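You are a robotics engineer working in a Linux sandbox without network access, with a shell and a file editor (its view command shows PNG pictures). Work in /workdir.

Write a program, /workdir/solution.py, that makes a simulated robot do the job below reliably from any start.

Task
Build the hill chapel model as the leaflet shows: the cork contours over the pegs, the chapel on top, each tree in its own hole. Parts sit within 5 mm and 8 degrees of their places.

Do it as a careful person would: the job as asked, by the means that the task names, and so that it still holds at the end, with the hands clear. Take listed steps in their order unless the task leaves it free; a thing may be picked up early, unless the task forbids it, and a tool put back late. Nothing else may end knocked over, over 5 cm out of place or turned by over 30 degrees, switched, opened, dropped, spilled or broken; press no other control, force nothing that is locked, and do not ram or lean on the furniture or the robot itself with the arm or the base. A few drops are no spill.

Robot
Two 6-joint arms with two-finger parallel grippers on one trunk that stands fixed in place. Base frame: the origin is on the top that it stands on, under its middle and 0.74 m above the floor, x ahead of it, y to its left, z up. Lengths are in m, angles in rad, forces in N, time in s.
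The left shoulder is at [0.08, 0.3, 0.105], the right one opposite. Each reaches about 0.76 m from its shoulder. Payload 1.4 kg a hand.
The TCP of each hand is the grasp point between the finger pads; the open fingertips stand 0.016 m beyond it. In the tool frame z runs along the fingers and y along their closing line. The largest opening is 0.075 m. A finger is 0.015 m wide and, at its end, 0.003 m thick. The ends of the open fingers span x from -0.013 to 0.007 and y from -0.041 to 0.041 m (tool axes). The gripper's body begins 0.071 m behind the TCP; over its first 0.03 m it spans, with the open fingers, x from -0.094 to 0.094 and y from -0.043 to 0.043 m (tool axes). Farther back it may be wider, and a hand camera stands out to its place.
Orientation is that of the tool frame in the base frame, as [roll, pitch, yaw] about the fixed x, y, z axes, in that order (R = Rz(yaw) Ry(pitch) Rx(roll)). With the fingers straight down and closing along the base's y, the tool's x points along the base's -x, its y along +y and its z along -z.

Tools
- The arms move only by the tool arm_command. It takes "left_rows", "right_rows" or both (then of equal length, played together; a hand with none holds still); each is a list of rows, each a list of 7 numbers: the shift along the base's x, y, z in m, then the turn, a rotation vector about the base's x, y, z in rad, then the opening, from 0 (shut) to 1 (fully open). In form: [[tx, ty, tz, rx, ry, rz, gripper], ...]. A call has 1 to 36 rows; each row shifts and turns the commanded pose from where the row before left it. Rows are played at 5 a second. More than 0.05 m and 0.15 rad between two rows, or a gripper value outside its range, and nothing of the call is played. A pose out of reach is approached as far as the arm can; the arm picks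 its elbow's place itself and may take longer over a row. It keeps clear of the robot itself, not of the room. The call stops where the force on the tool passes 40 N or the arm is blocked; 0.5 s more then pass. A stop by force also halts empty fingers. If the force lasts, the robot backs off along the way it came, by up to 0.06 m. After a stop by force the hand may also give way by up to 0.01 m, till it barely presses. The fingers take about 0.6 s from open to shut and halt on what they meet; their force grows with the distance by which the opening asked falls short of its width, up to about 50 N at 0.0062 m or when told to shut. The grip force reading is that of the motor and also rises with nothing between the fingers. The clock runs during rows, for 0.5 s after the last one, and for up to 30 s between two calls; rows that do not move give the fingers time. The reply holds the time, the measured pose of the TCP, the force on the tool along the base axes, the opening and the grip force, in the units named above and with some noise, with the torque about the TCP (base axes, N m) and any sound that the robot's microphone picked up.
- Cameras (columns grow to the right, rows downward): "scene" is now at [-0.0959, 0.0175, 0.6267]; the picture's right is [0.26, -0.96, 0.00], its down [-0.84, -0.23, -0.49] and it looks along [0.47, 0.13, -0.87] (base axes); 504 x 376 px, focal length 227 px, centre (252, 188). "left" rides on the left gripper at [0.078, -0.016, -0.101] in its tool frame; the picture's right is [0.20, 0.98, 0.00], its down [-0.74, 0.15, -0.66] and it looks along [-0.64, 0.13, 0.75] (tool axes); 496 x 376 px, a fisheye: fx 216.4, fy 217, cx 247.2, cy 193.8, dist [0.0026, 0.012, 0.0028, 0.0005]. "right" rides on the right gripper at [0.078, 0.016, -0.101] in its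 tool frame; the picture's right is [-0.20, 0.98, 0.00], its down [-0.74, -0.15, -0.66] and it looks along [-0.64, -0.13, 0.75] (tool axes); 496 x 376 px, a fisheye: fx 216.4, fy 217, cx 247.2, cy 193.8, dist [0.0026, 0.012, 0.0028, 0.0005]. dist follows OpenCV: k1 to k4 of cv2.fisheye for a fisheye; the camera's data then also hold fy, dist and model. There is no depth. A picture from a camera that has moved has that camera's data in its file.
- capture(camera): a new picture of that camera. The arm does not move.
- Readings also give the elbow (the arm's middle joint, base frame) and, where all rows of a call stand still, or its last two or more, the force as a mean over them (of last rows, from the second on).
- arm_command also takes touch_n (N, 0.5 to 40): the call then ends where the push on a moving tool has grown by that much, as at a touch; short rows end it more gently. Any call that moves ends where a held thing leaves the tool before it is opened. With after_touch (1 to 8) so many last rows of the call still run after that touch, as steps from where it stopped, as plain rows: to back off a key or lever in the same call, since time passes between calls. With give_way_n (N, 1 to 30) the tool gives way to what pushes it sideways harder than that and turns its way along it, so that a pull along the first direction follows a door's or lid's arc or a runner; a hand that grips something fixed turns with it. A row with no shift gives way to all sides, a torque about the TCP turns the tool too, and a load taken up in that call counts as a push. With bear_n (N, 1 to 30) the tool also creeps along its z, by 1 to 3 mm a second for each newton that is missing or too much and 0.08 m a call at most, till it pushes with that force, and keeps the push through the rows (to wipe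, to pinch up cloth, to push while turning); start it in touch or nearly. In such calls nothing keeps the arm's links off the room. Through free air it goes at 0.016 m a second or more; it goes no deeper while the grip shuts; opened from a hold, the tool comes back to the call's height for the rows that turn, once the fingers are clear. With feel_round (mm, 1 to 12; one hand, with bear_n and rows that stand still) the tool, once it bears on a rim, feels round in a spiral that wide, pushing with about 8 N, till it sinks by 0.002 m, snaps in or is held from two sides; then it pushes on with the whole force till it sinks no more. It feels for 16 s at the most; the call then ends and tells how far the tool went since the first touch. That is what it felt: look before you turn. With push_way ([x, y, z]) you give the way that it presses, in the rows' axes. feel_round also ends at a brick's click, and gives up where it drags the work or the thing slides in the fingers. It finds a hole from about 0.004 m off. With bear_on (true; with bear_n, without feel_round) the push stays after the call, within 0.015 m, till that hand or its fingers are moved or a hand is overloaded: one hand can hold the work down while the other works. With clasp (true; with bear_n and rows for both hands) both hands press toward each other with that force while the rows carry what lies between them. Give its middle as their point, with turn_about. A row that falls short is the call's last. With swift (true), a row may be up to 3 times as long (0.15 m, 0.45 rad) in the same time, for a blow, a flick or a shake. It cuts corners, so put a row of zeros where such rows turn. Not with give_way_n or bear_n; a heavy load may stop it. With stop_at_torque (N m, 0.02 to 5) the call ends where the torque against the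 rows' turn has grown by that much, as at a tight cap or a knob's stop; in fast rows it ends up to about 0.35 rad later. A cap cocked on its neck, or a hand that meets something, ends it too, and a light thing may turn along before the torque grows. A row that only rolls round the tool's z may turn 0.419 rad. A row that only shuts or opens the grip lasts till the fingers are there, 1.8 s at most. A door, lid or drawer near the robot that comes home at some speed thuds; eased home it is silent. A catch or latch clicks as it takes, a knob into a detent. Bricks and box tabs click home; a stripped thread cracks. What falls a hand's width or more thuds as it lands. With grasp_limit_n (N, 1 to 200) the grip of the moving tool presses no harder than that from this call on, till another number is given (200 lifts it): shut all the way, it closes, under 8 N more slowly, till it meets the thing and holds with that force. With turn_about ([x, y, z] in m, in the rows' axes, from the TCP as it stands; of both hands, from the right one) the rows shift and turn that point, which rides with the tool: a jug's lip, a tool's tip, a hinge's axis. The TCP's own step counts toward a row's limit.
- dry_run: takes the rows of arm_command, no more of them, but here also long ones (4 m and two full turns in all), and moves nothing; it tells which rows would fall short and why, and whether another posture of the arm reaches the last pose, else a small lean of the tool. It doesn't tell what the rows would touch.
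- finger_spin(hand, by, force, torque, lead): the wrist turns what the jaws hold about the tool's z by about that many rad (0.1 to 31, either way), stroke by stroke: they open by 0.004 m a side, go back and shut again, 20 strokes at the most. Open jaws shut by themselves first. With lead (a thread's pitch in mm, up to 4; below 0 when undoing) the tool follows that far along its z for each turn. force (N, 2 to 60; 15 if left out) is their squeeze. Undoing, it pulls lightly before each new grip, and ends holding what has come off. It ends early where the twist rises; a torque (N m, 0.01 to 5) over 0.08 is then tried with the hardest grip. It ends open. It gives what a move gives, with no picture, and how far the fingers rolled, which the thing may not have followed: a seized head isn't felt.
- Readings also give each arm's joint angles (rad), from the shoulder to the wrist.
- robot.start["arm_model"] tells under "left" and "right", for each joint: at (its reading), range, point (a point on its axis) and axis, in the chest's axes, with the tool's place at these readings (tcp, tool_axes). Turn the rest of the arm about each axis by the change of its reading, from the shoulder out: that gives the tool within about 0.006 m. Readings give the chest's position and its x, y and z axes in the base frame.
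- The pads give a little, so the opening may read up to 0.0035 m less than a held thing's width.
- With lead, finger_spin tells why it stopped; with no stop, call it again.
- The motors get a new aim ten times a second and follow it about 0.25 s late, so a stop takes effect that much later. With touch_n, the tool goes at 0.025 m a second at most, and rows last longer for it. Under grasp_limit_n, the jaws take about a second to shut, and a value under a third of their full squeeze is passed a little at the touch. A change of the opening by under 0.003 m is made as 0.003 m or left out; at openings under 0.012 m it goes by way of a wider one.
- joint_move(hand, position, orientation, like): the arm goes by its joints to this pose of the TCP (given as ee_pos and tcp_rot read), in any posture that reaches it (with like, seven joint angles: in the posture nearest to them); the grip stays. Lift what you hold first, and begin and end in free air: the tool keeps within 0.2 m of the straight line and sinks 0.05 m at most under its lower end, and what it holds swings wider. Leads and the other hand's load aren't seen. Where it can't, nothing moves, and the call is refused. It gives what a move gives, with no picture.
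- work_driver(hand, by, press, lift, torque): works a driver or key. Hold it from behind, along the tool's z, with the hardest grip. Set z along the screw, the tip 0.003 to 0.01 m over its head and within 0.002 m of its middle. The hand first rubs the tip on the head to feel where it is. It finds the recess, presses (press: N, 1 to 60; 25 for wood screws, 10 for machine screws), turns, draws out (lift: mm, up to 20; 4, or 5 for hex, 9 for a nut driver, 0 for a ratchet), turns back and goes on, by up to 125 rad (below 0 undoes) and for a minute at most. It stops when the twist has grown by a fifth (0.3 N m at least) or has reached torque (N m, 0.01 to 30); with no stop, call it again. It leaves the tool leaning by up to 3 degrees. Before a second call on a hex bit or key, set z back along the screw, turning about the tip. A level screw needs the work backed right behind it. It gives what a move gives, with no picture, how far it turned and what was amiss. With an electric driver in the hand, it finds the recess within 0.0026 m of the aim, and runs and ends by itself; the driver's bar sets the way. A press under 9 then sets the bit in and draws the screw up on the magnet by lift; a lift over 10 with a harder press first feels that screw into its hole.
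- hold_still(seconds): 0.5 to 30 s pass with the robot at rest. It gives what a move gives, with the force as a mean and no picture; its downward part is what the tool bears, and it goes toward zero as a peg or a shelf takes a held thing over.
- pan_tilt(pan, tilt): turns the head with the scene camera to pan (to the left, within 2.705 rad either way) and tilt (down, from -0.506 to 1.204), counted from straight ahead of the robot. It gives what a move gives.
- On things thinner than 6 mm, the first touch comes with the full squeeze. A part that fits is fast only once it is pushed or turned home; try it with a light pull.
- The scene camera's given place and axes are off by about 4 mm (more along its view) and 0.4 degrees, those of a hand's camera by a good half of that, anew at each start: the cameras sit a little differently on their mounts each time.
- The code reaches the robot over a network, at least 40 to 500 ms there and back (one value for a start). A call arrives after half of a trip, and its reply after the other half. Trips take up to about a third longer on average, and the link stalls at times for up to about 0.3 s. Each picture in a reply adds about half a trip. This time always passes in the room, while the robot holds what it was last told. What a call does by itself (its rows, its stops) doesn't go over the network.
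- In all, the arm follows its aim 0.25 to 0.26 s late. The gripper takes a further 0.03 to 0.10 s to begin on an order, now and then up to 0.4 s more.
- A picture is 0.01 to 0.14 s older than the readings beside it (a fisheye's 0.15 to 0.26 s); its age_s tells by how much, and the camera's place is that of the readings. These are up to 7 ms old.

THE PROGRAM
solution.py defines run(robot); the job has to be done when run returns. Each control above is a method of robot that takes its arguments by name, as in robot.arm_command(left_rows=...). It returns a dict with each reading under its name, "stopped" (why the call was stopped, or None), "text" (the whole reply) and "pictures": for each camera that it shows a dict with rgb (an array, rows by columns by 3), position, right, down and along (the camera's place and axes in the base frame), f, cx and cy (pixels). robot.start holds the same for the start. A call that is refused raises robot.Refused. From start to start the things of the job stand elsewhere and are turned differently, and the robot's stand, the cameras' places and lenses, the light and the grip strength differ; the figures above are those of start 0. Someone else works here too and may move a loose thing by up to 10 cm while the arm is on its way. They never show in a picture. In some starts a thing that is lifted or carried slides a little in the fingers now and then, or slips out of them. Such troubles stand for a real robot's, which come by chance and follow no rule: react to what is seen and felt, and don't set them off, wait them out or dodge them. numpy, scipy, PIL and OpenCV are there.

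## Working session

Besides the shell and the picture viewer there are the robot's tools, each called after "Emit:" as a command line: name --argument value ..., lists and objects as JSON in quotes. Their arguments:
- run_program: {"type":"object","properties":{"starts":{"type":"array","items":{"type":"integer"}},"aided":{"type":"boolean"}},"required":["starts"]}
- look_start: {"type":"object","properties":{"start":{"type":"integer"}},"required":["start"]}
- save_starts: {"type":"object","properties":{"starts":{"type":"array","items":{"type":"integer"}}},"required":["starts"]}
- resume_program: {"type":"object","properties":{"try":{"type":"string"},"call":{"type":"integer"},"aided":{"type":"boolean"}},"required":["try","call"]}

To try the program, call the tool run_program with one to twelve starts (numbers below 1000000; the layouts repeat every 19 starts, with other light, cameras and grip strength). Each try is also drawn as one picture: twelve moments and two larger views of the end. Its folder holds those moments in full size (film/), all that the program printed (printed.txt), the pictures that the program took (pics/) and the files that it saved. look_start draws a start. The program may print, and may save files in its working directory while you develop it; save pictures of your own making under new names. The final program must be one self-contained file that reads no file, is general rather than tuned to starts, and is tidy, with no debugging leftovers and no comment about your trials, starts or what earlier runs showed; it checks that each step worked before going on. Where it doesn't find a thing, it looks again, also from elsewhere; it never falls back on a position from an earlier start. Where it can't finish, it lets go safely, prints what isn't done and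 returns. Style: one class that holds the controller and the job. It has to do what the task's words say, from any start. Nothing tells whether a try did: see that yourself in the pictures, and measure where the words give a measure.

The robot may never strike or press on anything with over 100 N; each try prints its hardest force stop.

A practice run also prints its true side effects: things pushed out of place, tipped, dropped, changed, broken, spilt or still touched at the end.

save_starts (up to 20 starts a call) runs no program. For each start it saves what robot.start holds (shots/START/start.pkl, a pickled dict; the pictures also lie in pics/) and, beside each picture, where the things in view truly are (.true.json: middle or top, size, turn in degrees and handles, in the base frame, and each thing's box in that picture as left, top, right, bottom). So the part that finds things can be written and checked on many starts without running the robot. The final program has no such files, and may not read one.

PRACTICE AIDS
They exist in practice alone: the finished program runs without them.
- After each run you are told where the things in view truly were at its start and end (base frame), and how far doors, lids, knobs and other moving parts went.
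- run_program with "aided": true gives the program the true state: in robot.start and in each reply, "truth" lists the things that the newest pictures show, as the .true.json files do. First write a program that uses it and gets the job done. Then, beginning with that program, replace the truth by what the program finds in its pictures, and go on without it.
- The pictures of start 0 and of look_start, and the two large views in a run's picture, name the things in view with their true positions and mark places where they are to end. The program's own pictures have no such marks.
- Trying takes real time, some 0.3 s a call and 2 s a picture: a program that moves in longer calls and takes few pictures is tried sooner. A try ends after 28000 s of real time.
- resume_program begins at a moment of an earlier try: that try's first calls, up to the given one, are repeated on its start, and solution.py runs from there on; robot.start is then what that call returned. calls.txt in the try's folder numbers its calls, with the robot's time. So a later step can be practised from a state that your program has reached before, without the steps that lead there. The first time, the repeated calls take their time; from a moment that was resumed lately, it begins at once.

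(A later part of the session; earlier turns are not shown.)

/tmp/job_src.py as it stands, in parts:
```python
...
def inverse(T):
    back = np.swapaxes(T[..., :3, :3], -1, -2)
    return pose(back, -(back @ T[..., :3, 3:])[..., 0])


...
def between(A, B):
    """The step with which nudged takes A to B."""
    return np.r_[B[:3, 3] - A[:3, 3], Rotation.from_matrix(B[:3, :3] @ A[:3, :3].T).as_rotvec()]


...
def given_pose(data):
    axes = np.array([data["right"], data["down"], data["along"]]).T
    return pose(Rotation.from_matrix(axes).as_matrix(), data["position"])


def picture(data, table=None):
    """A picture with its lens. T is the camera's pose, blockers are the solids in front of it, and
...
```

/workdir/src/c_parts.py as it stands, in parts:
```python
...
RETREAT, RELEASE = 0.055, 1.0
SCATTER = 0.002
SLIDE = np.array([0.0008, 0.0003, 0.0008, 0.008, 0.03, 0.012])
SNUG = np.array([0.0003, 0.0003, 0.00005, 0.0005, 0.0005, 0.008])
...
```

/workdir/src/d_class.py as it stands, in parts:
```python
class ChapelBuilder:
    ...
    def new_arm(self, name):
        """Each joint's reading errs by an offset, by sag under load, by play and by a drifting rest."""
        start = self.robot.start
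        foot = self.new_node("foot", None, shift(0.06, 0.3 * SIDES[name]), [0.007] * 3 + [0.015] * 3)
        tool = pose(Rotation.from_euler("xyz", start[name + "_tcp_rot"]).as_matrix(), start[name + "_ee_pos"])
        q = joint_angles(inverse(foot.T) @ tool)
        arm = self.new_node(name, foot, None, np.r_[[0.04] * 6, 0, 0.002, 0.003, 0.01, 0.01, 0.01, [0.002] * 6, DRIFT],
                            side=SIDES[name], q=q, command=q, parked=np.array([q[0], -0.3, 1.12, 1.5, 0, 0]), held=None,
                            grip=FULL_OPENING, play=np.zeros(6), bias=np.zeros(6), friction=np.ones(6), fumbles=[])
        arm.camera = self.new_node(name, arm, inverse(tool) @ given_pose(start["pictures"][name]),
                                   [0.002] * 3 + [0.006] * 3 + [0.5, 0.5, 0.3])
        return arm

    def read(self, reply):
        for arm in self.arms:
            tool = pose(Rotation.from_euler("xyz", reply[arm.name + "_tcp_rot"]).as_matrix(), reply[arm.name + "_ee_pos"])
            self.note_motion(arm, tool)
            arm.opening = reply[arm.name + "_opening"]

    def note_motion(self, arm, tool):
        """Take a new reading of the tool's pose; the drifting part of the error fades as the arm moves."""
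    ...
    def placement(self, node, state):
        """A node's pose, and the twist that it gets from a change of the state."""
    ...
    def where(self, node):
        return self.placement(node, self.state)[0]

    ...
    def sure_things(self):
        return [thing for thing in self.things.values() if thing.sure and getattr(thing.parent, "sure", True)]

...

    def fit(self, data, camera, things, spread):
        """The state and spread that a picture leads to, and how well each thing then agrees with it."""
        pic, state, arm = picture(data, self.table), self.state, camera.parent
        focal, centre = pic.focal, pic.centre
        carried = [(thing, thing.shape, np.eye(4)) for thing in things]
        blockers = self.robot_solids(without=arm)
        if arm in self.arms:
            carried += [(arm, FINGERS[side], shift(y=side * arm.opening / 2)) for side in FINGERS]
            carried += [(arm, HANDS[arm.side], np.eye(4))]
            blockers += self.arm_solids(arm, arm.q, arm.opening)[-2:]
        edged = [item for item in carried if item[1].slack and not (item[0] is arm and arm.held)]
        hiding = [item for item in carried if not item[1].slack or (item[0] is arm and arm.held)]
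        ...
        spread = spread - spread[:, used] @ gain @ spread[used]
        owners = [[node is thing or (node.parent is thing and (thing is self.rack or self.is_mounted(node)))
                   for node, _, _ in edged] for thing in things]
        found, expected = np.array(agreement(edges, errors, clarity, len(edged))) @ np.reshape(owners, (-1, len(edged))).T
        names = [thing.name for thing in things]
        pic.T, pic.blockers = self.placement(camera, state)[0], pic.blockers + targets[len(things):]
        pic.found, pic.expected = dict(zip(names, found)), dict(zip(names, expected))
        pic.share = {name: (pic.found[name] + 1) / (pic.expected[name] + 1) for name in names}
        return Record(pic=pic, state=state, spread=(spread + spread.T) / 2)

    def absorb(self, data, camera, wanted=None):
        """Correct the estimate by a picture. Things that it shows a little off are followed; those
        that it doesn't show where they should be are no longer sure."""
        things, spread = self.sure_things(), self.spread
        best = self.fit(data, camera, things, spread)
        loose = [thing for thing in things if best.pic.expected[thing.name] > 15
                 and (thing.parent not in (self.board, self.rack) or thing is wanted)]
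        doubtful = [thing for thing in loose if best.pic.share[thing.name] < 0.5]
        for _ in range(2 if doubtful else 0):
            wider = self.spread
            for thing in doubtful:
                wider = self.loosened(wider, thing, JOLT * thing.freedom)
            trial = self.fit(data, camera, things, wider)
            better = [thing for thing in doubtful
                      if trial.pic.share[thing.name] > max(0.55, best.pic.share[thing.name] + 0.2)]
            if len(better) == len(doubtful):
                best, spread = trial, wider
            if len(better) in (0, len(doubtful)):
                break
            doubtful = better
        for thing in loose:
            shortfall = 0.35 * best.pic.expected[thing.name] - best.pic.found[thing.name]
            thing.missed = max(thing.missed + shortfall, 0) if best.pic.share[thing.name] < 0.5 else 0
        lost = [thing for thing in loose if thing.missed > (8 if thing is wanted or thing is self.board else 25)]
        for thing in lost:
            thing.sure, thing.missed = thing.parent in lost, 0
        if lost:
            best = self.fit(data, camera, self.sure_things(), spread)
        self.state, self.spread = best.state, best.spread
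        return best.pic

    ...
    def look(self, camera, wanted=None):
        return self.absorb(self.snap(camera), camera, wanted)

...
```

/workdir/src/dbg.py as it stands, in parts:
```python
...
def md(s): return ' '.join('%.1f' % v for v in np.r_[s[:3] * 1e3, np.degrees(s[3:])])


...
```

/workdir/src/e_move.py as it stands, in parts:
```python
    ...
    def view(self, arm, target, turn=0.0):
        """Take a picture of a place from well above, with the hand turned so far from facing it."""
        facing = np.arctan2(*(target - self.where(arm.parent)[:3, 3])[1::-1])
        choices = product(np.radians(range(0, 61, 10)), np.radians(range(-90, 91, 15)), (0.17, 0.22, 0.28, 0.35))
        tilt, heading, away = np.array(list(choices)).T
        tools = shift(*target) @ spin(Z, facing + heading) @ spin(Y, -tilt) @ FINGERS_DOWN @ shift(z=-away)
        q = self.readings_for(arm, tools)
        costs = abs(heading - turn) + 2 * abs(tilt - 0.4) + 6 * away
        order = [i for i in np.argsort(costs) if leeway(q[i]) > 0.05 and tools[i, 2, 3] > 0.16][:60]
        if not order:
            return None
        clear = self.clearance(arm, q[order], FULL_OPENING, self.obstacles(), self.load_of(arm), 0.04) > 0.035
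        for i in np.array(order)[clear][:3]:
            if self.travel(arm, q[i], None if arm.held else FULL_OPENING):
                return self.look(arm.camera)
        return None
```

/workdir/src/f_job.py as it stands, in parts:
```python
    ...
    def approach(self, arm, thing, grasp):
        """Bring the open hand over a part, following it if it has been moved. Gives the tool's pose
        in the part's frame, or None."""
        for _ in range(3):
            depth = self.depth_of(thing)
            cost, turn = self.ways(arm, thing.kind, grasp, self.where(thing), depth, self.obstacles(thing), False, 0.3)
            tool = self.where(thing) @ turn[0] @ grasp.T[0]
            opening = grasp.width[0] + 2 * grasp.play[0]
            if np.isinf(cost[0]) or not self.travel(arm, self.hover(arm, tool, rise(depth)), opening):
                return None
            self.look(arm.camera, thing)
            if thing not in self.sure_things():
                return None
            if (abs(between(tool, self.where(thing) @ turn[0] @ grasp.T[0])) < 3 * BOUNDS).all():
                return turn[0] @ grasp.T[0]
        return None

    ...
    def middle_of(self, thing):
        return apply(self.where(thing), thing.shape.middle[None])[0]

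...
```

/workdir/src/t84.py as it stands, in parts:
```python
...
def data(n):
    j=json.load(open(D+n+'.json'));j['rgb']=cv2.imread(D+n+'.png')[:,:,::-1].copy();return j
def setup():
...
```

View /workdir/v/c55.png

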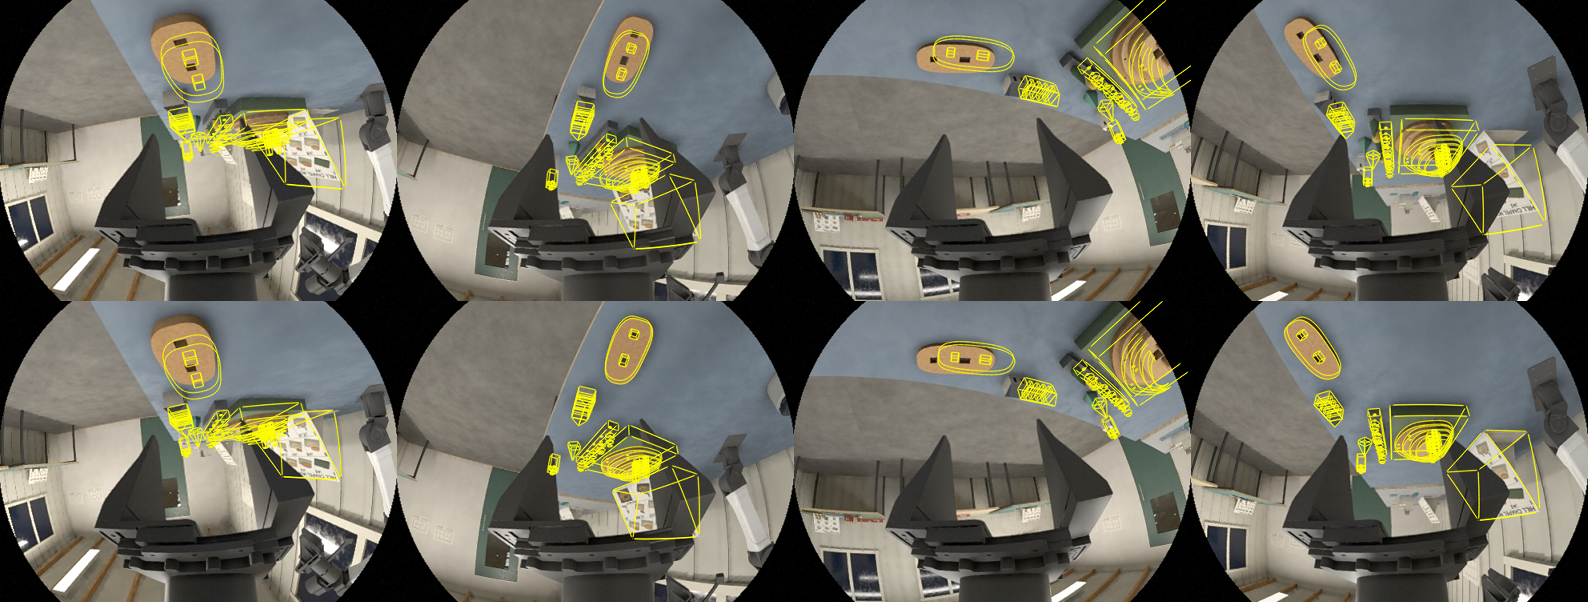

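```bash
cd /workdir/src; export OMP_NUM_THREADS=1; cat > /tmp/e.py <<'E'
def rep(f,a,b):
    s=open(f).read();assert s.count(a)==1,(f,a,s.count(a));open(f,'w').write(s.replace(a,b))
rep('d_class.py','''    def fit(self, data, camera, things, spread):
        """The state and spread that a picture leads to, and how well each thing then agrees with it."""
        pic, state, arm = picture(data, self.table), self.state, camera.parent
''','''    def fit(self, data, camera, things, spread, head_start=0):
        """The state and spread that a picture leads to, and how well each thing then agrees with it."""
        pic, state, arm = picture(data, self.table), self.state + head_start, camera.parent
''')
rep('d_class.py','''    def absorb(self, data, camera, wanted=None):
        """Correct the estimate by a picture. Things that it shows a little off are followed; those
        that it doesn't show where they should be are no longer sure."""
        things, spread = self.sure_things(), self.spread
        best = self.fit(data, camera, things, spread)
''','''    def sight(self, data, camera, things):
        """Fit a picture. If most things on the table disagree with a hand's, the arm may be misjudged: it is
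        then fitted anew from several guesses of where the camera looks. Gives the fit and the spread before it."""
        def most(fit, test):
            shares = [fit.pic.share[thing.name] for thing in things if not thing.parent and fit.pic.expected[thing.name] > 15]
            return sum(map(test, shares)) > max(1, 0.55 * len(shares))

        plain, arm = self.fit(data, camera, things, self.spread), camera.parent
        if arm in self.arms and most(plain, lambda share: share < 0.55):
            spread, offsets = self.spread.copy(), slice(arm.block.start, arm.block.start + 6)
            spread[offsets, offsets] += OFFSET ** 2 * np.eye(6)
            T, twists = self.placement(camera, self.state)
            turns = T[:3, :2].T @ twists[3:]
            gain = spread @ turns.T @ np.linalg.inv(turns @ spread @ turns.T)
            for turn in sorted(product(np.linspace(-0.14, 0.14, 5), repeat=2), key=norm):
                trial = self.fit(data, camera, things, spread, gain @ turn)
                if most(trial, lambda share: share > 0.7):
                    return trial, spread
        return plain, self.spread

    def absorb(self, data, camera, wanted=None):
        """Correct the estimate by a picture. Things that it shows a little off are followed; those
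        that it doesn't show where they should be are no longer sure."""
        things = self.sure_things()
        best, before = self.sight(data, camera, things)
        spread = before
''')
rep('d_class.py','''            wider = self.spread
''','''            wider = before
''')
rep('d_class.py','''trial = self.fit(data, camera, things, wider)''','''trial = self.fit(data, camera, things, wider, best.head_start)''')
rep('d_class.py','''best = self.fit(data, camera, self.sure_things(), spread)''','''best = self.fit(data, camera, self.sure_things(), spread, best.head_start)''')
rep('d_class.py','''return Record(pic=pic, state=state, spread=(spread + spread.T) / 2)''','''return Record(pic=pic, state=state, spread=(spread + spread.T) / 2, head_start=head_start)''')
rep('d_class.py','np.r_[[0.04] * 6, 0,','np.r_[[OFFSET] * 6, 0,')
rep('d_class.py','''friction=np.ones(6), fumbles=[])''','''friction=np.ones(6), fumbles=[],
                            sighted=False)''')
rep('c_parts.py','SCATTER = 0.002\n','OFFSET, SCATTER = 0.04, 0.002\n')
rep('e_move.py','''                return self.look(arm.camera)
        return None''','''                arm.sighted = True
                return self.look(arm.camera)
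        return None''')
rep('f_job.py','''        in the part's frame, or None."""
        for _ in range(3):''','''        in the part's frame, or None. An arm that is new to the work first learns its errors from well above."""
        if not arm.sighted:
            self.view(arm, self.middle_of(thing))
        for _ in range(3):''')
E
python3 /tmp/e.py; cat dbg.py | head -70; cat > t85.py <<'E'
from t84 import *
for n in ('171_right','177_right','180_right','182_right','184_right','187_right','189_right'):
    b=setup();a=b.arms[1];d=data(n);b.note_motion(a,given_pose(d)@inverse(a.camera.T));a.opening=.07;T=b.where(a.camera);t0=time.time()
    p=b.absorb(d,a.camera);print(n,md(between(T,p.T)),{k:'%.2f'%p.share[k] for k,v in p.expected.items() if v>15 and not b.things[k].parent},[t.name for t in b.things.values() if not t.sure],'%.1fs'%(time.time()-t0))
E
python3 t85.py
```

```text
import pickle, time, traceback, os
np.set_printoptions(precision=1, suppress=True, linewidth=200)
LOG = open("log.txt", "w", buffering=1)


def short(n): return n.replace('model ', '').replace(' cork contour', '').replace('chapel ', '').replace('hill ', '')
def md(s): return ' '.join('%.1f' % v for v in np.r_[s[:3] * 1e3, np.degrees(s[3:])])


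class Recorder:
    def __init__(s, robot):
        s.robot, s.start, s.Refused, s.log, s.n = robot, robot.start, robot.Refused, [("start", {}, s.strip(robot.start))], 0
        s.last = robot.start; s.wall = {}; s.t0 = time.time(); s.c0 = time.process_time(); s.depth = 0; s.time = robot.start.get('time', 0)

    def say(s, *a): print('%3d %5.0f' % (s.n, s.time) + '  ' * s.depth, *a, file=LOG)

    def strip(s, r):
        r = dict(r)
        r["pictures"] = {k: {a: b for a, b in p.items() if a != "rgb"} for k, p in (r.get("pictures") or {}).items()}
        return r

    def __getattr__(s, name):
        def call(**kw):
            t0 = time.time(); r = getattr(s.robot, name)(**kw); s.wall[name] = s.wall.get(name, 0) + time.time() - t0
            s.n += 1; s.time = r.get('time', s.time)
            s.log.append((name, kw, s.strip(r)))
            s.last = r
            if r.get("stopped"): s.say("STOPPED", r["stopped"])
            for l in r.get('text', '').split('\n'):
                if 'heard' in l or 'out of reach' in l: s.say('SOUND', l)
            return r
        return call

    def save(s):
        print('wall', round(time.time() - s.t0), 'sim', round(s.time), 'cpu', round(time.process_time() - s.c0), 'calls', s.n)
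        pickle.dump(s.log, open("log.pkl", "wb"))


def traced(name):
    def method(s, *a, **k):
        R = s.robot
        R.say(name, *[x.name for x in a if hasattr(x, 'name')]); R.depth += 1
        try: r = getattr(ChapelBuilder, name)(s, *a, **k)
        finally: R.depth -= 1
        if r is None or r is False: R.say(name, '->', r)
        return r
    return method


_agreement, _last = agreement, []


def agreement(edges, errors, clarity, count):
    _last[:] = edges, errors * np.where(clarity > 0, 1, np.nan)
    return _agreement(edges, errors, clarity, count)


class Traced(ChapelBuilder):
    def fit(s, *a):
        r = super().fit(*a); r.pic.edges, r.pic.errors = _last
        return r

    for _n in 'approach reach_in pinch drag put carry press set_aside let_go survey review'.split(): locals()[_n] = traced(_n)
    focus = None

    def assemble(s):
        try: super().assemble()
        except Exception:
171_right -7.3 4.8 5.4 2.7 -4.9 0.0 {'baseboard': '0.85', 'leaflet': '0.82', 'smallest': '0.99', 'rack': '0.97', 'tower': '0.71', 'spire': '0.98', 'nave': '0.93'} [] 1.2s
177_right -11.4 7.6 1.2 2.9 -4.8 -0.4 {'baseboard': '0.92', 'leaflet': '1.00', 'smallest': '0.82', 'rack': '0.84', 'spire': '0.97', 'nave': '0.90'} [] 0.4s
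180_right -11.9 12.7 3.6 4.0 -3.4 -0.4 {'baseboard': '0.91', 'smallest': '0.96', 'rack': '0.88', 'tower': '0.91', 'spire': '0.99', 'nave': '0.89'} [] 1.2s
182_right -15.7 14.6 -1.4 4.4 -3.0 -0.3 {'baseboard': '0.88', 'leaflet': '0.79', 'smallest': '0.96', 'rack': '0.92', 'tower': '0.70', 'spire': '0.86', 'nave': '0.93'} [] 0.4s
184_right -10.9 6.5 3.1 2.3 -5.3 -0.2 {'baseboard': '0.92', 'smallest': '0.96', 'rack': '0.82', 'spire': '0.94', 'nave': '0.99'} [] 1.1s
187_right -1.8 1.0 0.4 3.8 -3.3 1.8 {'baseboard': '0.93', 'leaflet': '0.06', 'smallest': '0.26', 'rack': '0.95', 'tower': '0.76', 'spire': '0.95', 'nave': '0.19'} [] 2.4s
189_right -18.6 15.6 -2.9 4.6 -2.7 -0.4 {'baseboard': '0.89', 'leaflet': '0.60', 'smallest': '0.92', 'rack': '0.85', 'tower': '0.94', 'spire': '0.92', 'nave': '0.88'} [] 1.2s
```

```bash
cd /workdir/src; ls -la; wc -l *.py; cat mkfinal.sh; cat d_class.py
```

```text
total 552
drwxr-xr-x  2 agent agent  4096 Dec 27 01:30 .
drwxr-xr-x 11 agent agent  4096 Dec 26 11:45 ..
-rw-r--r--  1 agent agent 15742 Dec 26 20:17 a_geom.py
-rw-r--r--  1 agent agent 21371 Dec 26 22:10 b_see.py
-rw-r--r--  1 agent agent  7843 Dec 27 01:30 c_parts.py
-rw-r--r--  1 agent agent 17949 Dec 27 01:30 d_class.py
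-rw-r--r--  1 agent agent  6638 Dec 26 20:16 dbg.py
-rw-r--r--  1 agent agent 10015 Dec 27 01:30 e_move.py
-rw-r--r--  1 agent agent 17472 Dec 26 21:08 e_plan.py
-rw-r--r--  1 agent agent   380 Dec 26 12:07 ed.py
-rw-r--r--  1 agent agent  1499 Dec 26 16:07 ev.py
-rw-r--r--  1 agent agent 20253 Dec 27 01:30 f_job.py
-rw-r--r--  1 agent agent    51 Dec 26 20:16 final.py
-rw-r--r--  1 agent agent   682 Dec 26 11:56 m.py
-rwxr-xr-x  1 agent agent   121 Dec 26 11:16 mk.sh
-rwxr-xr-x  1 agent agent   120 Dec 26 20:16 mkfinal.sh
-rw-r--r--  1 agent agent   313 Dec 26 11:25 t1.py
-rw-r--r--  1 agent agent  2001 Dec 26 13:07 t10.py
-rw-r--r--  1 agent agent   863 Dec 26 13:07 t11.py
-rw-r--r--  1 agent agent   687 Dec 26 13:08 t12.py
-rw-r--r--  1 agent agent  1617 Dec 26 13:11 t13.py
-rw-r--r--  1 agent agent  1554 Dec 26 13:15 t14.py
-rw-r--r--  1 agent agent  1001 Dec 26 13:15 t15.py
-rw-r--r--  1 agent agent  1437 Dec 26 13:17 t16.py
-rw-r--r--  1 agent agent  1369 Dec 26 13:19 t17.py
-rw-r--r--  1 agent agent  1207 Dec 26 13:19 t18.py
-rw-r--r--  1 agent agent  1012 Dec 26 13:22 t19.py
-rw-r--r--  1 agent agent  1563 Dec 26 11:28 t2.py
-rw-r--r--  1 agent agent  2197 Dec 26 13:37 t20.py
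-rw-r--r--  1 agent agent  1075 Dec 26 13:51 t21.py
-rw-r--r--  1 agent agent   824 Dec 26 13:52 t22.py
-rw-r--r--  1 agent agent  1629 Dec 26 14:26 t23.py
-rw-r--r--  1 agent agent  2786 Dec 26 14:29 t24.py
-rw-r--r--  1 agent agent   971 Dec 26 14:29 t25.py
-rw-r--r--  1 agent agent  1787 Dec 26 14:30 t26.py
-rw-r--r--  1 agent agent   673 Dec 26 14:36 t27.py
-rw-r--r--  1 agent agent  1094 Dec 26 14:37 t28.py
-rw-r--r--  1 agent agent  2729 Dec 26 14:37 t29.py
-rw-r--r--  1 agent agent   482 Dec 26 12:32 t3.py
-rw-r--r--  1 agent agent   782 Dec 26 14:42 t30.py
-rw-r--r--  1 agent agent   679 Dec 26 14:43 t31.py
-rw-r--r--  1 agent agent   815 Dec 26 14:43 t32.py
-rw-r--r--  1 agent agent   413 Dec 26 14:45 t33.py
-rw-r--r--  1 agent agent  3533 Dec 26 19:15 t34.py
-rw-r--r--  1 agent agent   554 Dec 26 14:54 t35.py
-rw-r--r--  1 agent agent  1014 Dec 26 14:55 t36.py
-rw-r--r--  1 agent agent   482 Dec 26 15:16 t37.py
-rw-r--r--  1 agent agent   791 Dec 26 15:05 t38.py
-rw-r--r--  1 agent agent   882 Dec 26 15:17 t39.py
-rw-r--r--  1 agent agent  1067 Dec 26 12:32 t4.py
-rw-r--r--  1 agent agent   994 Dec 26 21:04 t40.py
-rw-r--r--  1 agent agent   944 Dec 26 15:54 t41.py
-rw-r--r--  1 agent agent   989 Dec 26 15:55 t42.py
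-rw-r--r--  1 agent agent   955 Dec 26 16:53 t43.py
-rw-r--r--  1 agent agent   724 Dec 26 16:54 t44.py
-rw-r--r--  1 agent agent  1703 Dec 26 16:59 t45.py
-rw-r--r--  1 agent agent   588 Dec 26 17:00 t46.py
-rw-r--r--  1 agent agent  1365 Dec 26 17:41 t47.py
-rw-r--r--  1 agent agent  1162 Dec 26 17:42 t48.py
-rw-r--r--  1 agent agent  1803 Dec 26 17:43 t49.py
-rw-r--r--  1 agent agent   557 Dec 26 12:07 t5.py
-rw-r--r--  1 agent agent  2060 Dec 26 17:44 t50.py
-rw-r--r--  1 agent agent  1419 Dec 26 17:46 t51.py
-rw-r--r--  1 agent agent  3101 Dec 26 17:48 t52.py
-rw-r--r--  1 agent agent   589 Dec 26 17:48 t53.py
-rw-r--r--  1 agent agent   484 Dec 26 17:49 t54.py
-rw-r--r--  1 agent agent  1005 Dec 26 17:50 t55.py
-rw-r--r--  1 agent agent  1067 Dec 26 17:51 t56.py
-rw-r--r--  1 agent agent  2873 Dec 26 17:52 t57.py
-rw-r--r--  1 agent agent  3363 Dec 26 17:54 t58.py
-rw-r--r--  1 agent agent   988 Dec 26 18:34 t59.py
-rw-r--r--  1 agent agent  1695 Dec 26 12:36 t6.py
-rw-r--r--  1 agent agent   690 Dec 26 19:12 t60.py
-rw-r--r--  1 agent agent   972 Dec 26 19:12 t61.py
-rw-r--r--  1 agent agent   813 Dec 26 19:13 t62.py
-rw-r--r--  1 agent agent   729 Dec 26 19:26 t63.py
-rw-r--r--  1 agent agent   994 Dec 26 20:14 t64.py
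-rw-r--r--  1 agent agent   844 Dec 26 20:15 t65.py
-rw-r--r--  1 agent agent   840 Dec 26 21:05 t66.py
-rw-r--r--  1 agent agent   625 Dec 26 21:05 t67.py
-rw-r--r--  1 agent agent   607 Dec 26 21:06 t68.py
-rw-r--r--  1 agent agent   958 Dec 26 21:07 t69.py
-rw-r--r--  1 agent agent   844 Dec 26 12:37 t7.py
-rw-r--r--  1 agent agent   405 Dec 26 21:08 t70.py
-rw-r--r--  1 agent agent   584 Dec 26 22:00 t71.py
-rw-r--r--  1 agent agent  1559 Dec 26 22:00 t72.py
-rw-r--r--  1 agent agent   767 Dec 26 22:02 t73.py
-rw-r--r--  1 agent agent  1548 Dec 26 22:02 t74.py
-rw-r--r--  1 agent agent  1042 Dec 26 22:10 t75.py
-rw-r--r--  1 agent agent   891 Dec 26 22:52 t76.py
-rw-r--r--  1 agent agent  1364 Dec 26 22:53 t77.py
-rw-r--r--  1 agent agent  1123 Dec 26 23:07 t78.py
-rw-r--r--  1 agent agent   703 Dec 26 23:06 t79.py
-rw-r--r--  1 agent agent  1315 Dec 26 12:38 t8.py
-rw-r--r--  1 agent agent   894 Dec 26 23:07 t80.py
-rw-r--r--  1 agent agent   986 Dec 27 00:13 t81.py
-rw-r--r--  1 agent agent   726 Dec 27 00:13 t82.py
-rw-r--r--  1 agent agent   475 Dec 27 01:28 t83.py
-rw-r--r--  1 agent agent  1513 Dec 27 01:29 t84.py
-rw-r--r--  1 agent agent   467 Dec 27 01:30 t85.py
-rw-r--r--  1 agent agent  1312 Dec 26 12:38 t9.py
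-rw-r--r--  1 agent agent  4312 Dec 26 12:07 t_fake.py
-rw-r--r--  1 agent agent   654 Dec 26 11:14 t_scene.py
-rw-r--r--  1 agent agent  4831 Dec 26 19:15 tools.py
-rw-r--r--  1 agent agent  1284 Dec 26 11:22 x1.py
-rw-r--r--  1 agent agent   205 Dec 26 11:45 x2.py
-rw-r--r--  1 agent agent  1674 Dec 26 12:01 x3.py
-rw-r--r--  1 agent agent  1412 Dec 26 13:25 x4.py
-rw-r--r--  1 agent agent  1791 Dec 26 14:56 x5.py
-rw-r--r--  1 agent agent  1936 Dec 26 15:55 x6.py
-rw-r--r--  1 agent agent  1993 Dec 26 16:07 x7.py
-rw-r--r--  1 agent agent  2256 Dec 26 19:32 x8.py
   315 a_geom.py
   392 b_see.py
   149 c_parts.py
   293 d_class.py
   146 dbg.py
   170 e_move.py
   271 e_plan.py
     5 ed.py
    26 ev.py
   386 f_job.py
     4 final.py
    13 m.py
     7 t1.py
    32 t10.py
    16 t11.py
    14 t12.py
    25 t13.py
    27 t14.py
    13 t15.py
    19 t16.py
    19 t17.py
    16 t18.py
    17 t19.py
    21 t2.py
    40 t20.py
    20 t21.py
    15 t22.py
    31 t23.py
    50 t24.py
    16 t25.py
    25 t26.py
    12 t27.py
    17 t28.py
    35 t29.py
     9 t3.py
    14 t30.py
    14 t31.py
    11 t32.py
     6 t33.py
    56 t34.py
     7 t35.py
    18 t36.py
     6 t37.py
     9 t38.py
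    12 t39.py
    20 t4.py
    17 t40.py
    15 t41.py
    12 t42.py
    15 t43.py
    10 t44.py
    33 t45.py
    11 t46.py
    23 t47.py
    21 t48.py
    26 t49.py
     7 t5.py
    33 t50.py
    23 t51.py
    38 t52.py
    12 t53.py
     9 t54.py
    18 t55.py
    21 t56.py
    40 t57.py
    45 t58.py
    14 t59.py
    27 t6.py
    13 t60.py
    19 t61.py
    12 t62.py
    13 t63.py
    10 t64.py
    12 t65.py
    17 t66.py
    13 t67.py
    10 t68.py
    13 t69.py
    14 t7.py
     6 t70.py
    11 t71.py
    30 t72.py
    12 t73.py
    31 t74.py
    21 t75.py
    20 t76.py
    27 t77.py
    18 t78.py
    12 t79.py
    23 t8.py
    14 t80.py
    16 t81.py
    14 t82.py
     8 t83.py
    25 t84.py
     4 t85.py
    26 t9.py
    65 t_fake.py
    11 t_scene.py
    90 tools.py
    24 x1.py
    10 x2.py
    26 x3.py
    23 x4.py
    27 x5.py
    43 x6.py
    48 x7.py
    55 x8.py
  4195 total
#!/bin/bash
cd /workdir/src; cat [a-f]_*.py final.py > /workdir/solution.py; python3 -m py_compile /workdir/solution.py


class ChapelBuilder:
    """Sees, plans and moves the two arms to build the model."""

    def __init__(self, robot):
        self.robot, self.state, self.spread = robot, np.zeros(0), np.zeros((0, 0))
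        self.arms = [self.new_arm(name) for name in SIDES]
        head = self.new_node("head", None, given_pose(robot.start["pictures"]["scene"]), [0] * 6)
        self.scene = self.new_node("scene", head, np.eye(4), [0.004] * 3 + [0.007] * 3 + [0.3] * 3)
        self.things = {}
        for name in ["baseboard", "leaflet", *OUTLINES, "rack", *RACK_ROW, "tower", "spire", "nave"]:
            kind = name.split()[0]
            self.things[name] = self.new_node(name, None, None, [0] * 6, kind=kind, shape=SHAPES[kind],
                                              sure=False, missed=0, sought=0)
        self.board, self.rack = self.things["baseboard"], self.things["rack"]
        self.slots = {name: place(self.rack, shift(x, 0, 0.004), 0.016) for name, x in RACK_ROW.items()}
        self.stages = stages(self.board)
        self.table, self.bare, self.care = None, None, 1.0
        self.read(robot.start)

    # ------------------------------------------------------------------------------- the estimate

    def new_node(self, name, parent, T, sigmas, **fields):
        """A frame that rides on a parent (None: the table), with its errors in the filter's state."""
        block = slice(len(self.state), len(self.state) + len(sigmas))
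        self.state, self.spread = np.pad(self.state, (0, len(sigmas))), np.pad(self.spread, (0, len(sigmas)))
        self.spread[block, block] = np.diag(np.square(sigmas))
        return Record(name=name, parent=parent, T=T, block=block, **fields)

    def new_arm(self, name):
        """Each joint's reading errs by an offset, by sag under load, by play and by a drifting rest."""
        start = self.robot.start
        foot = self.new_node("foot", None, shift(0.06, 0.3 * SIDES[name]), [0.007] * 3 + [0.015] * 3)
        tool = pose(Rotation.from_euler("xyz", start[name + "_tcp_rot"]).as_matrix(), start[name + "_ee_pos"])
        q = joint_angles(inverse(foot.T) @ tool)
        arm = self.new_node(name, foot, None, np.r_[[OFFSET] * 6, 0, 0.002, 0.003, 0.01, 0.01, 0.01, [0.002] * 6, DRIFT],
                            side=SIDES[name], q=q, command=q, parked=np.array([q[0], -0.3, 1.12, 1.5, 0, 0]), held=None,
                            grip=FULL_OPENING, play=np.zeros(6), bias=np.zeros(6), friction=np.ones(6), fumbles=[],
                            sighted=False)
        arm.camera = self.new_node(name, arm, inverse(tool) @ given_pose(start["pictures"][name]),
                                   [0.002] * 3 + [0.006] * 3 + [0.5, 0.5, 0.3])
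        return arm

    def read(self, reply):
        for arm in self.arms:
            tool = pose(Rotation.from_euler("xyz", reply[arm.name + "_tcp_rot"]).as_matrix(), reply[arm.name + "_ee_pos"])
            self.note_motion(arm, tool)
            arm.opening = reply[arm.name + "_opening"]

    def note_motion(self, arm, tool):
        """Take a new reading of the tool's pose; the drifting part of the error fades as the arm moves."""
        q = joint_angles(inverse(arm.parent.T) @ tool)
        drift = slice(arm.block.stop - 6, arm.block.stop)
        fade = np.exp(-abs(q - arm.q).sum() / 0.4)
        self.state[drift] *= fade
        self.spread[drift] *= fade
        self.spread[:, drift] *= fade
        self.spread[drift, drift] += np.diag((1 - fade ** 2) * DRIFT ** 2)
        arm.play, arm.q = np.clip(arm.play + (q - arm.q) / 0.004, -1, 1), q
        arm.causes = np.array([np.ones(6), gravity_torques(q), arm.play, np.ones(6)])

    def joint_errors(self, arm, state):
        return (state[arm.block].reshape(4, 6) * arm.causes).sum(0)

    def placement(self, node, state):
        """A node's pose, and the twist that it gets from a change of the state."""
        if node is None:
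            return np.eye(4), np.zeros((6, len(state)))
        base, twists = self.placement(node.parent, state)
        if node in self.arms:
            frames = base @ links(node.q + self.joint_errors(node, state))
            twists[:, node.block] = (joint_twists(frames)[:, None] * node.causes).reshape(6, -1)
            return frames[-1], twists
        T = base @ nudged(node.T, state[node.block])
        twists[:, node.block][:, :6] = lever(base[:3, :3], T[:3, 3])
        return T, twists

    def where(self, node):
        return self.placement(node, self.state)[0]

    def put_node(self, node, parent, T, sigmas):
        """Start afresh with a node at pose T on a parent; it is fixed along the axes without doubt."""
        node.parent, node.T, node.sure, node.freedom = parent, T, True, np.greater(sigmas, 0)
        self.state[node.block] = self.spread[node.block] = self.spread[:, node.block] = 0
        self.loosen(node, sigmas)

    def loosened(self, spread, node, sigmas):
        """The spread with more doubt about an arm's joints or a thing's pose; a held one turns about the pads."""
        spread, last, causes = spread.copy(), slice(node.block.stop - 6, node.block.stop), np.diag(sigmas)
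        if node.parent in self.arms:
            causes = lever(np.eye(3), 0.008 * Z - node.T[:3, 3]) @ causes
        spread[last, last] += causes @ causes.T
        return spread

    def loosen(self, node, sigmas):
        self.spread = self.loosened(self.spread, node, sigmas)

    def relative(self, node, parent):
        return inverse(self.where(parent)) @ self.where(node)

    def arm_solids(self, arm, q, opening):
        """Fingers, hand and links for joint readings q."""
        frames = np.moveaxis(self.where(arm.parent) @ links(q + self.joint_errors(arm, self.state)), -3, 0)
        parts = [(FINGERS[side], frames[-1] @ shift(y=side * opening / 2)) for side in FINGERS]
        parts += [(HANDS[arm.side], frames[-1]), *zip(LINK_SHAPES[::-1], frames[3::-1])]
        return [Record(shape=body, T=T) for body, T in parts]

    def robot_solids(self, without=None, parked=False):
        solids = [solid for arm in self.arms if arm is not without
                  for solid in self.arm_solids(arm, arm.parked if parked else arm.q, arm.opening)]
        return solids + [Record(shape=STAND, T=np.eye(4))]

    def solids(self, things):
        return [Record(shape=thing.shape, T=self.where(thing)) for thing in things]

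    def is_mounted(self, thing):
        return any(seat.part is thing for stage in self.stages for seat in stage)

    def sure_things(self):
        return [thing for thing in self.things.values() if thing.sure and getattr(thing.parent, "sure", True)]

    # ------------------------------------------------------------------------------------- seeing

    def fit(self, data, camera, things, spread, head_start=0):
        """The state and spread that a picture leads to, and how well each thing then agrees with it."""
        pic, state, arm = picture(data, self.table), self.state + head_start, camera.parent
        focal, centre = pic.focal, pic.centre
        carried = [(thing, thing.shape, np.eye(4)) for thing in things]
        blockers = self.robot_solids(without=arm)
        if arm in self.arms:
            carried += [(arm, FINGERS[side], shift(y=side * arm.opening / 2)) for side in FINGERS]
            carried += [(arm, HANDS[arm.side], np.eye(4))]
            blockers += self.arm_solids(arm, arm.q, arm.opening)[-2:]
        edged = [item for item in carried if item[1].slack and not (item[0] is arm and arm.held)]
        hiding = [item for item in carried if not item[1].slack or (item[0] is arm and arm.held)]
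        for turn in range(9):
            pic.T, camera_twists = self.placement(camera, state)
            lens = state[camera.block][6:]
            pic.centre, pic.focal = centre + lens[:2], focal + lens[2]
            placed = [self.placement(node, state) for node, _, _ in edged]
            targets = [Record(shape=body, T=T @ offset) for (_, body, offset), (T, _) in zip(edged, placed)]
            pic.blockers = blockers + [Record(shape=body, T=self.placement(node, state)[0] @ offset)
                                       for node, body, offset in hiding]
            edges = expected_edges(pic, targets, pic.blockers)
            rows = np.zeros((len(edges.owner), len(state)))
            for number, (_, twists) in enumerate(placed):
                rows[edges.owner == number] = edges.twist[edges.owner == number] @ (twists - camera_twists)
            rows[:, camera.block][:, 6:] = np.c_[edges.across, (edges.across * (edges.pixel - centre) / focal).sum(1)]
            used = np.flatnonzero(rows.any(0) & (spread.diagonal() > 0))
            rows, prior = rows[:, used], spread[np.ix_(used, used)]
            doubt = np.sqrt(((rows @ prior) * rows).sum(1) + edges.noise ** 2)
            reach = np.maximum(np.minimum(3 * doubt, 30) * 0.65 ** turn, np.maximum(2, 2.5 * edges.noise))
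            errors, clarity = seen_edges(pic, edges, reach)
            weights = clarity / (1 + np.bincount(edges.owner)[edges.owner] / 60)
            offset = (state - self.state)[used]
            pull, information, errors = robust_step(rows, errors, weights, edges.noise, reach, prior, offset)
            state = self.state + spread[:, used] @ pull
            if turn and (reach <= np.maximum(2, 2.5 * edges.noise)).all():
                break
        gain = np.linalg.solve(np.eye(len(used)) + information @ prior, information)
        spread = spread - spread[:, used] @ gain @ spread[used]
        owners = [[node is thing or (node.parent is thing and (thing is self.rack or self.is_mounted(node)))
                   for node, _, _ in edged] for thing in things]
        found, expected = np.array(agreement(edges, errors, clarity, len(edged))) @ np.reshape(owners, (-1, len(edged))).T
        names = [thing.name for thing in things]
        pic.T, pic.blockers = self.placement(camera, state)[0], pic.blockers + targets[len(things):]
        pic.found, pic.expected = dict(zip(names, found)), dict(zip(names, expected))
        pic.share = {name: (pic.found[name] + 1) / (pic.expected[name] + 1) for name in names}
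        return Record(pic=pic, state=state, spread=(spread + spread.T) / 2, head_start=head_start)

    def sight(self, data, camera, things):
        """Fit a picture. If most things on the table disagree with a hand's, the arm may be misjudged: it is
        then fitted anew from several guesses of where the camera looks. Gives the fit and the spread before it."""
        def most(fit, test):
            shares = [fit.pic.share[thing.name] for thing in things if not thing.parent and fit.pic.expected[thing.name] > 15]
            return sum(map(test, shares)) > max(1, 0.55 * len(shares))

        plain, arm = self.fit(data, camera, things, self.spread), camera.parent
        if arm in self.arms and most(plain, lambda share: share < 0.55):
            spread, offsets = self.spread.copy(), slice(arm.block.start, arm.block.start + 6)
            spread[offsets, offsets] += OFFSET ** 2 * np.eye(6)
            T, twists = self.placement(camera, self.state)
            turns = T[:3, :2].T @ twists[3:]
            gain = spread @ turns.T @ np.linalg.inv(turns @ spread @ turns.T)
            for turn in sorted(product(np.linspace(-0.14, 0.14, 5), repeat=2), key=norm):
                trial = self.fit(data, camera, things, spread, gain @ turn)
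                if most(trial, lambda share: share > 0.7):
                    return trial, spread
        return plain, self.spread

    def absorb(self, data, camera, wanted=None):
        """Correct the estimate by a picture. Things that it shows a little off are followed; those
        that it doesn't show where they should be are no longer sure."""
        things = self.sure_things()
        best, before = self.sight(data, camera, things)
        spread = before
        loose = [thing for thing in things if best.pic.expected[thing.name] > 15
                 and (thing.parent not in (self.board, self.rack) or thing is wanted)]
        doubtful = [thing for thing in loose if best.pic.share[thing.name] < 0.5]
        for _ in range(2 if doubtful else 0):
            wider = before
            for thing in doubtful:
                wider = self.loosened(wider, thing, JOLT * thing.freedom)
            trial = self.fit(data, camera, things, wider, best.head_start)
            better = [thing for thing in doubtful
                      if trial.pic.share[thing.name] > max(0.55, best.pic.share[thing.name] + 0.2)]
            if len(better) == len(doubtful):
                best, spread = trial, wider
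            if len(better) in (0, len(doubtful)):
                break
            doubtful = better
        for thing in loose:
            shortfall = 0.35 * best.pic.expected[thing.name] - best.pic.found[thing.name]
            thing.missed = max(thing.missed + shortfall, 0) if best.pic.share[thing.name] < 0.5 else 0
        lost = [thing for thing in loose if thing.missed > (8 if thing is wanted or thing is self.board else 25)]
        for thing in lost:
            thing.sure, thing.missed = thing.parent in lost, 0
        if lost:
            best = self.fit(data, camera, self.sure_things(), spread, best.head_start)
        self.state, self.spread = best.state, best.spread
        return best.pic

    def snap(self, camera):
        """A picture from a camera that has come to rest."""
        for _ in range(3):
            before, data = self.where(camera), self.robot.capture(camera=camera.name)["pictures"][camera.name]
            if camera is not self.scene:
                self.note_motion(camera.parent, given_pose(data) @ inverse(camera.T))
            if norm(between(before, self.where(camera))[:3]) < 0.003:
                break
        return data

    def look(self, camera, wanted=None):
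        return self.absorb(self.snap(camera), camera, wanted)

    def guesses(self, thing, body, pics, others):
        """Where a lost thing may be: each guess has a parent, a pose, its doubt and a bonus for being likely."""
        sigmas = np.array([0.003 + 0.07 * body.radius] * 3 + [0.12] * 3)
        if thing.parent in self.arms:
            pads = self.where(thing.parent) @ shift(z=0.008)
            turns = [*spin(Y, (-0.5, -0.25, 0, 0.25, 0.5)), *spin(Z, (-0.3, 0.3))]
            return [(thing.parent, pads @ shift(x, 0, z) @ turn @ inverse(pads) @ self.where(thing), JOLT, 0)
                    for x, z, turn in product((-0.008, 0, 0.008), (-0.004, 0.006), turns)]
        turns = np.arange(0, 2 * np.pi / FOLDS.get(thing.kind, 1) - 0.01, np.pi / 18)
        allowed = grown(self.table, min(body.radius, 0.08))
        found = [(None, T, sigmas * FLAT, 0) for T in upright_poses(body, turns, pics, allowed, 8)]
        if thing.T is None:
            return found
        last = self.where(thing)
        found.append((thing.parent, last, JOLT * thing.freedom, 0.1))
        if thing.kind in GRASPS:
            near = allowed & (norm(GRID - last[:2, 3], axis=2) < 0.3)
            fallen = fallen_poses(body, rests_of(thing.kind), pics, relief_of(others), near, 12)
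            found += [(None, T, sigmas * (1, 1, 0.3, 0.6, 0.6, 1.5), -0.1) for T in fallen]
            found += [(self.board, self.goal_of(seat) @ shift(z=z), JOLT / 2, -0.1) for seat in self.open_seats()
                      if seat.kind == thing.kind and self.board.sure for z in np.arange(0, seat.mouth, 0.012)]
        return [(parent, T, doubt, bonus - 0.1 * (norm(T[:2, 3] - last[:2, 3]) > 0.15)) for parent, T, doubt, bonus in found]

    def search(self, thing, pics):
        """Look for a thing, with what rides on it, in pictures; true if it is found."""
        riders = [rider for rider in self.things.values() if rider.parent is thing and rider.sure]
        pieces = [moved(piece, rider.T) for rider in riders for piece in rider.shape.pieces]
        body = shape(*thing.shape.pieces, *pieces, slack=0.0005) if riders else thing.shape
        others = self.solids(self.sure_things())
        pics = [Record(**{**vars(pic), "blockers": pic.blockers + others}) for pic in pics]
        for pic in pics:
            prepare_search(pic, pic.blockers)

        def tried(parent, T, sigmas, bonus):
            T, found, expected = fit_alone(body, T, sigmas, pics)
            free = parent or all(gap(body, T[None], other.shape, other.T, 0) > -0.0045 for other in others)
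            sunk = sum(distance(other.shape, apply(inverse(other.T) @ T, insides(body))) < -0.002 for other in others)
            new = thing.kind not in FOLDS or novelty(body, T[None], pics)[0] > 0.15
            possible = free and new and np.mean(sunk) < 0.15 and apply(T, body.middle[None])[0, 2] > 0.003
            return Record(parent=parent, T=T, sigmas=sigmas, bonus=bonus, score=(found / (expected + 8) + bonus) * possible)

        fits = sorted((tried(*guess) for guess in self.guesses(thing, body, pics, others)), key=lambda fit: -fit.score)
        half_turn = shift(*body.middle) @ spin(Z, np.pi) @ shift(*-body.middle)
        fits += [tried(None, T, fit.sigmas, fit.bonus) for fit in fits[:3] if not fit.parent
                 for T in (fit.T, fit.T @ half_turn)]
        best = max(fits, key=lambda fit: fit.score, default=None)
        if best and best.sigmas[2] and not best.parent:
            flat = tried(None, laid_down(thing.kind, best.T), JOLT * FLAT, best.bonus + 0.1)
            best = flat if flat.score > best.score else best
        if best and best.score > 0.45:
            if self.board.T is not None and not best.parent:
                lengthwise = self.where(self.board)[:3, 0]
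                best.T = max(best.T @ likenesses(thing.kind), key=lambda turned: turned[:3, 0] @ lengthwise)
            self.put_node(thing, best.parent, inverse(self.where(best.parent)) @ best.T, 0.6 * best.sigmas)
            for rider in riders:
                self.state[rider.block] = 0
        return thing.sure
```

```bash
cd /workdir; cat t84.py; echo ------; cat t85.py; ls; ls src | head -50
```

```text
------
__pycache__
bak
dev
pics
runs
shots
solution.py
src
start0
v
a_geom.py
b_see.py
c_parts.py
d_class.py
dbg.py
e_move.py
e_plan.py
ed.py
ev.py
f_job.py
final.py
m.py
mk.sh
mkfinal.sh
t1.py
t10.py
t11.py
t12.py
t13.py
t14.py
t15.py
t16.py
t17.py
t18.py
t19.py
t2.py
t20.py
t21.py
t22.py
t23.py
t24.py
t25.py
t26.py
t27.py
t28.py
t29.py
t3.py
t30.py
t31.py
t32.py
t33.py
t34.py
t35.py
t36.py
t37.py
t38.py
t39.py
t4.py
t40.py
t41.pycat: t84.py: No such file or directory
cat: t85.py: No such file or directory
```

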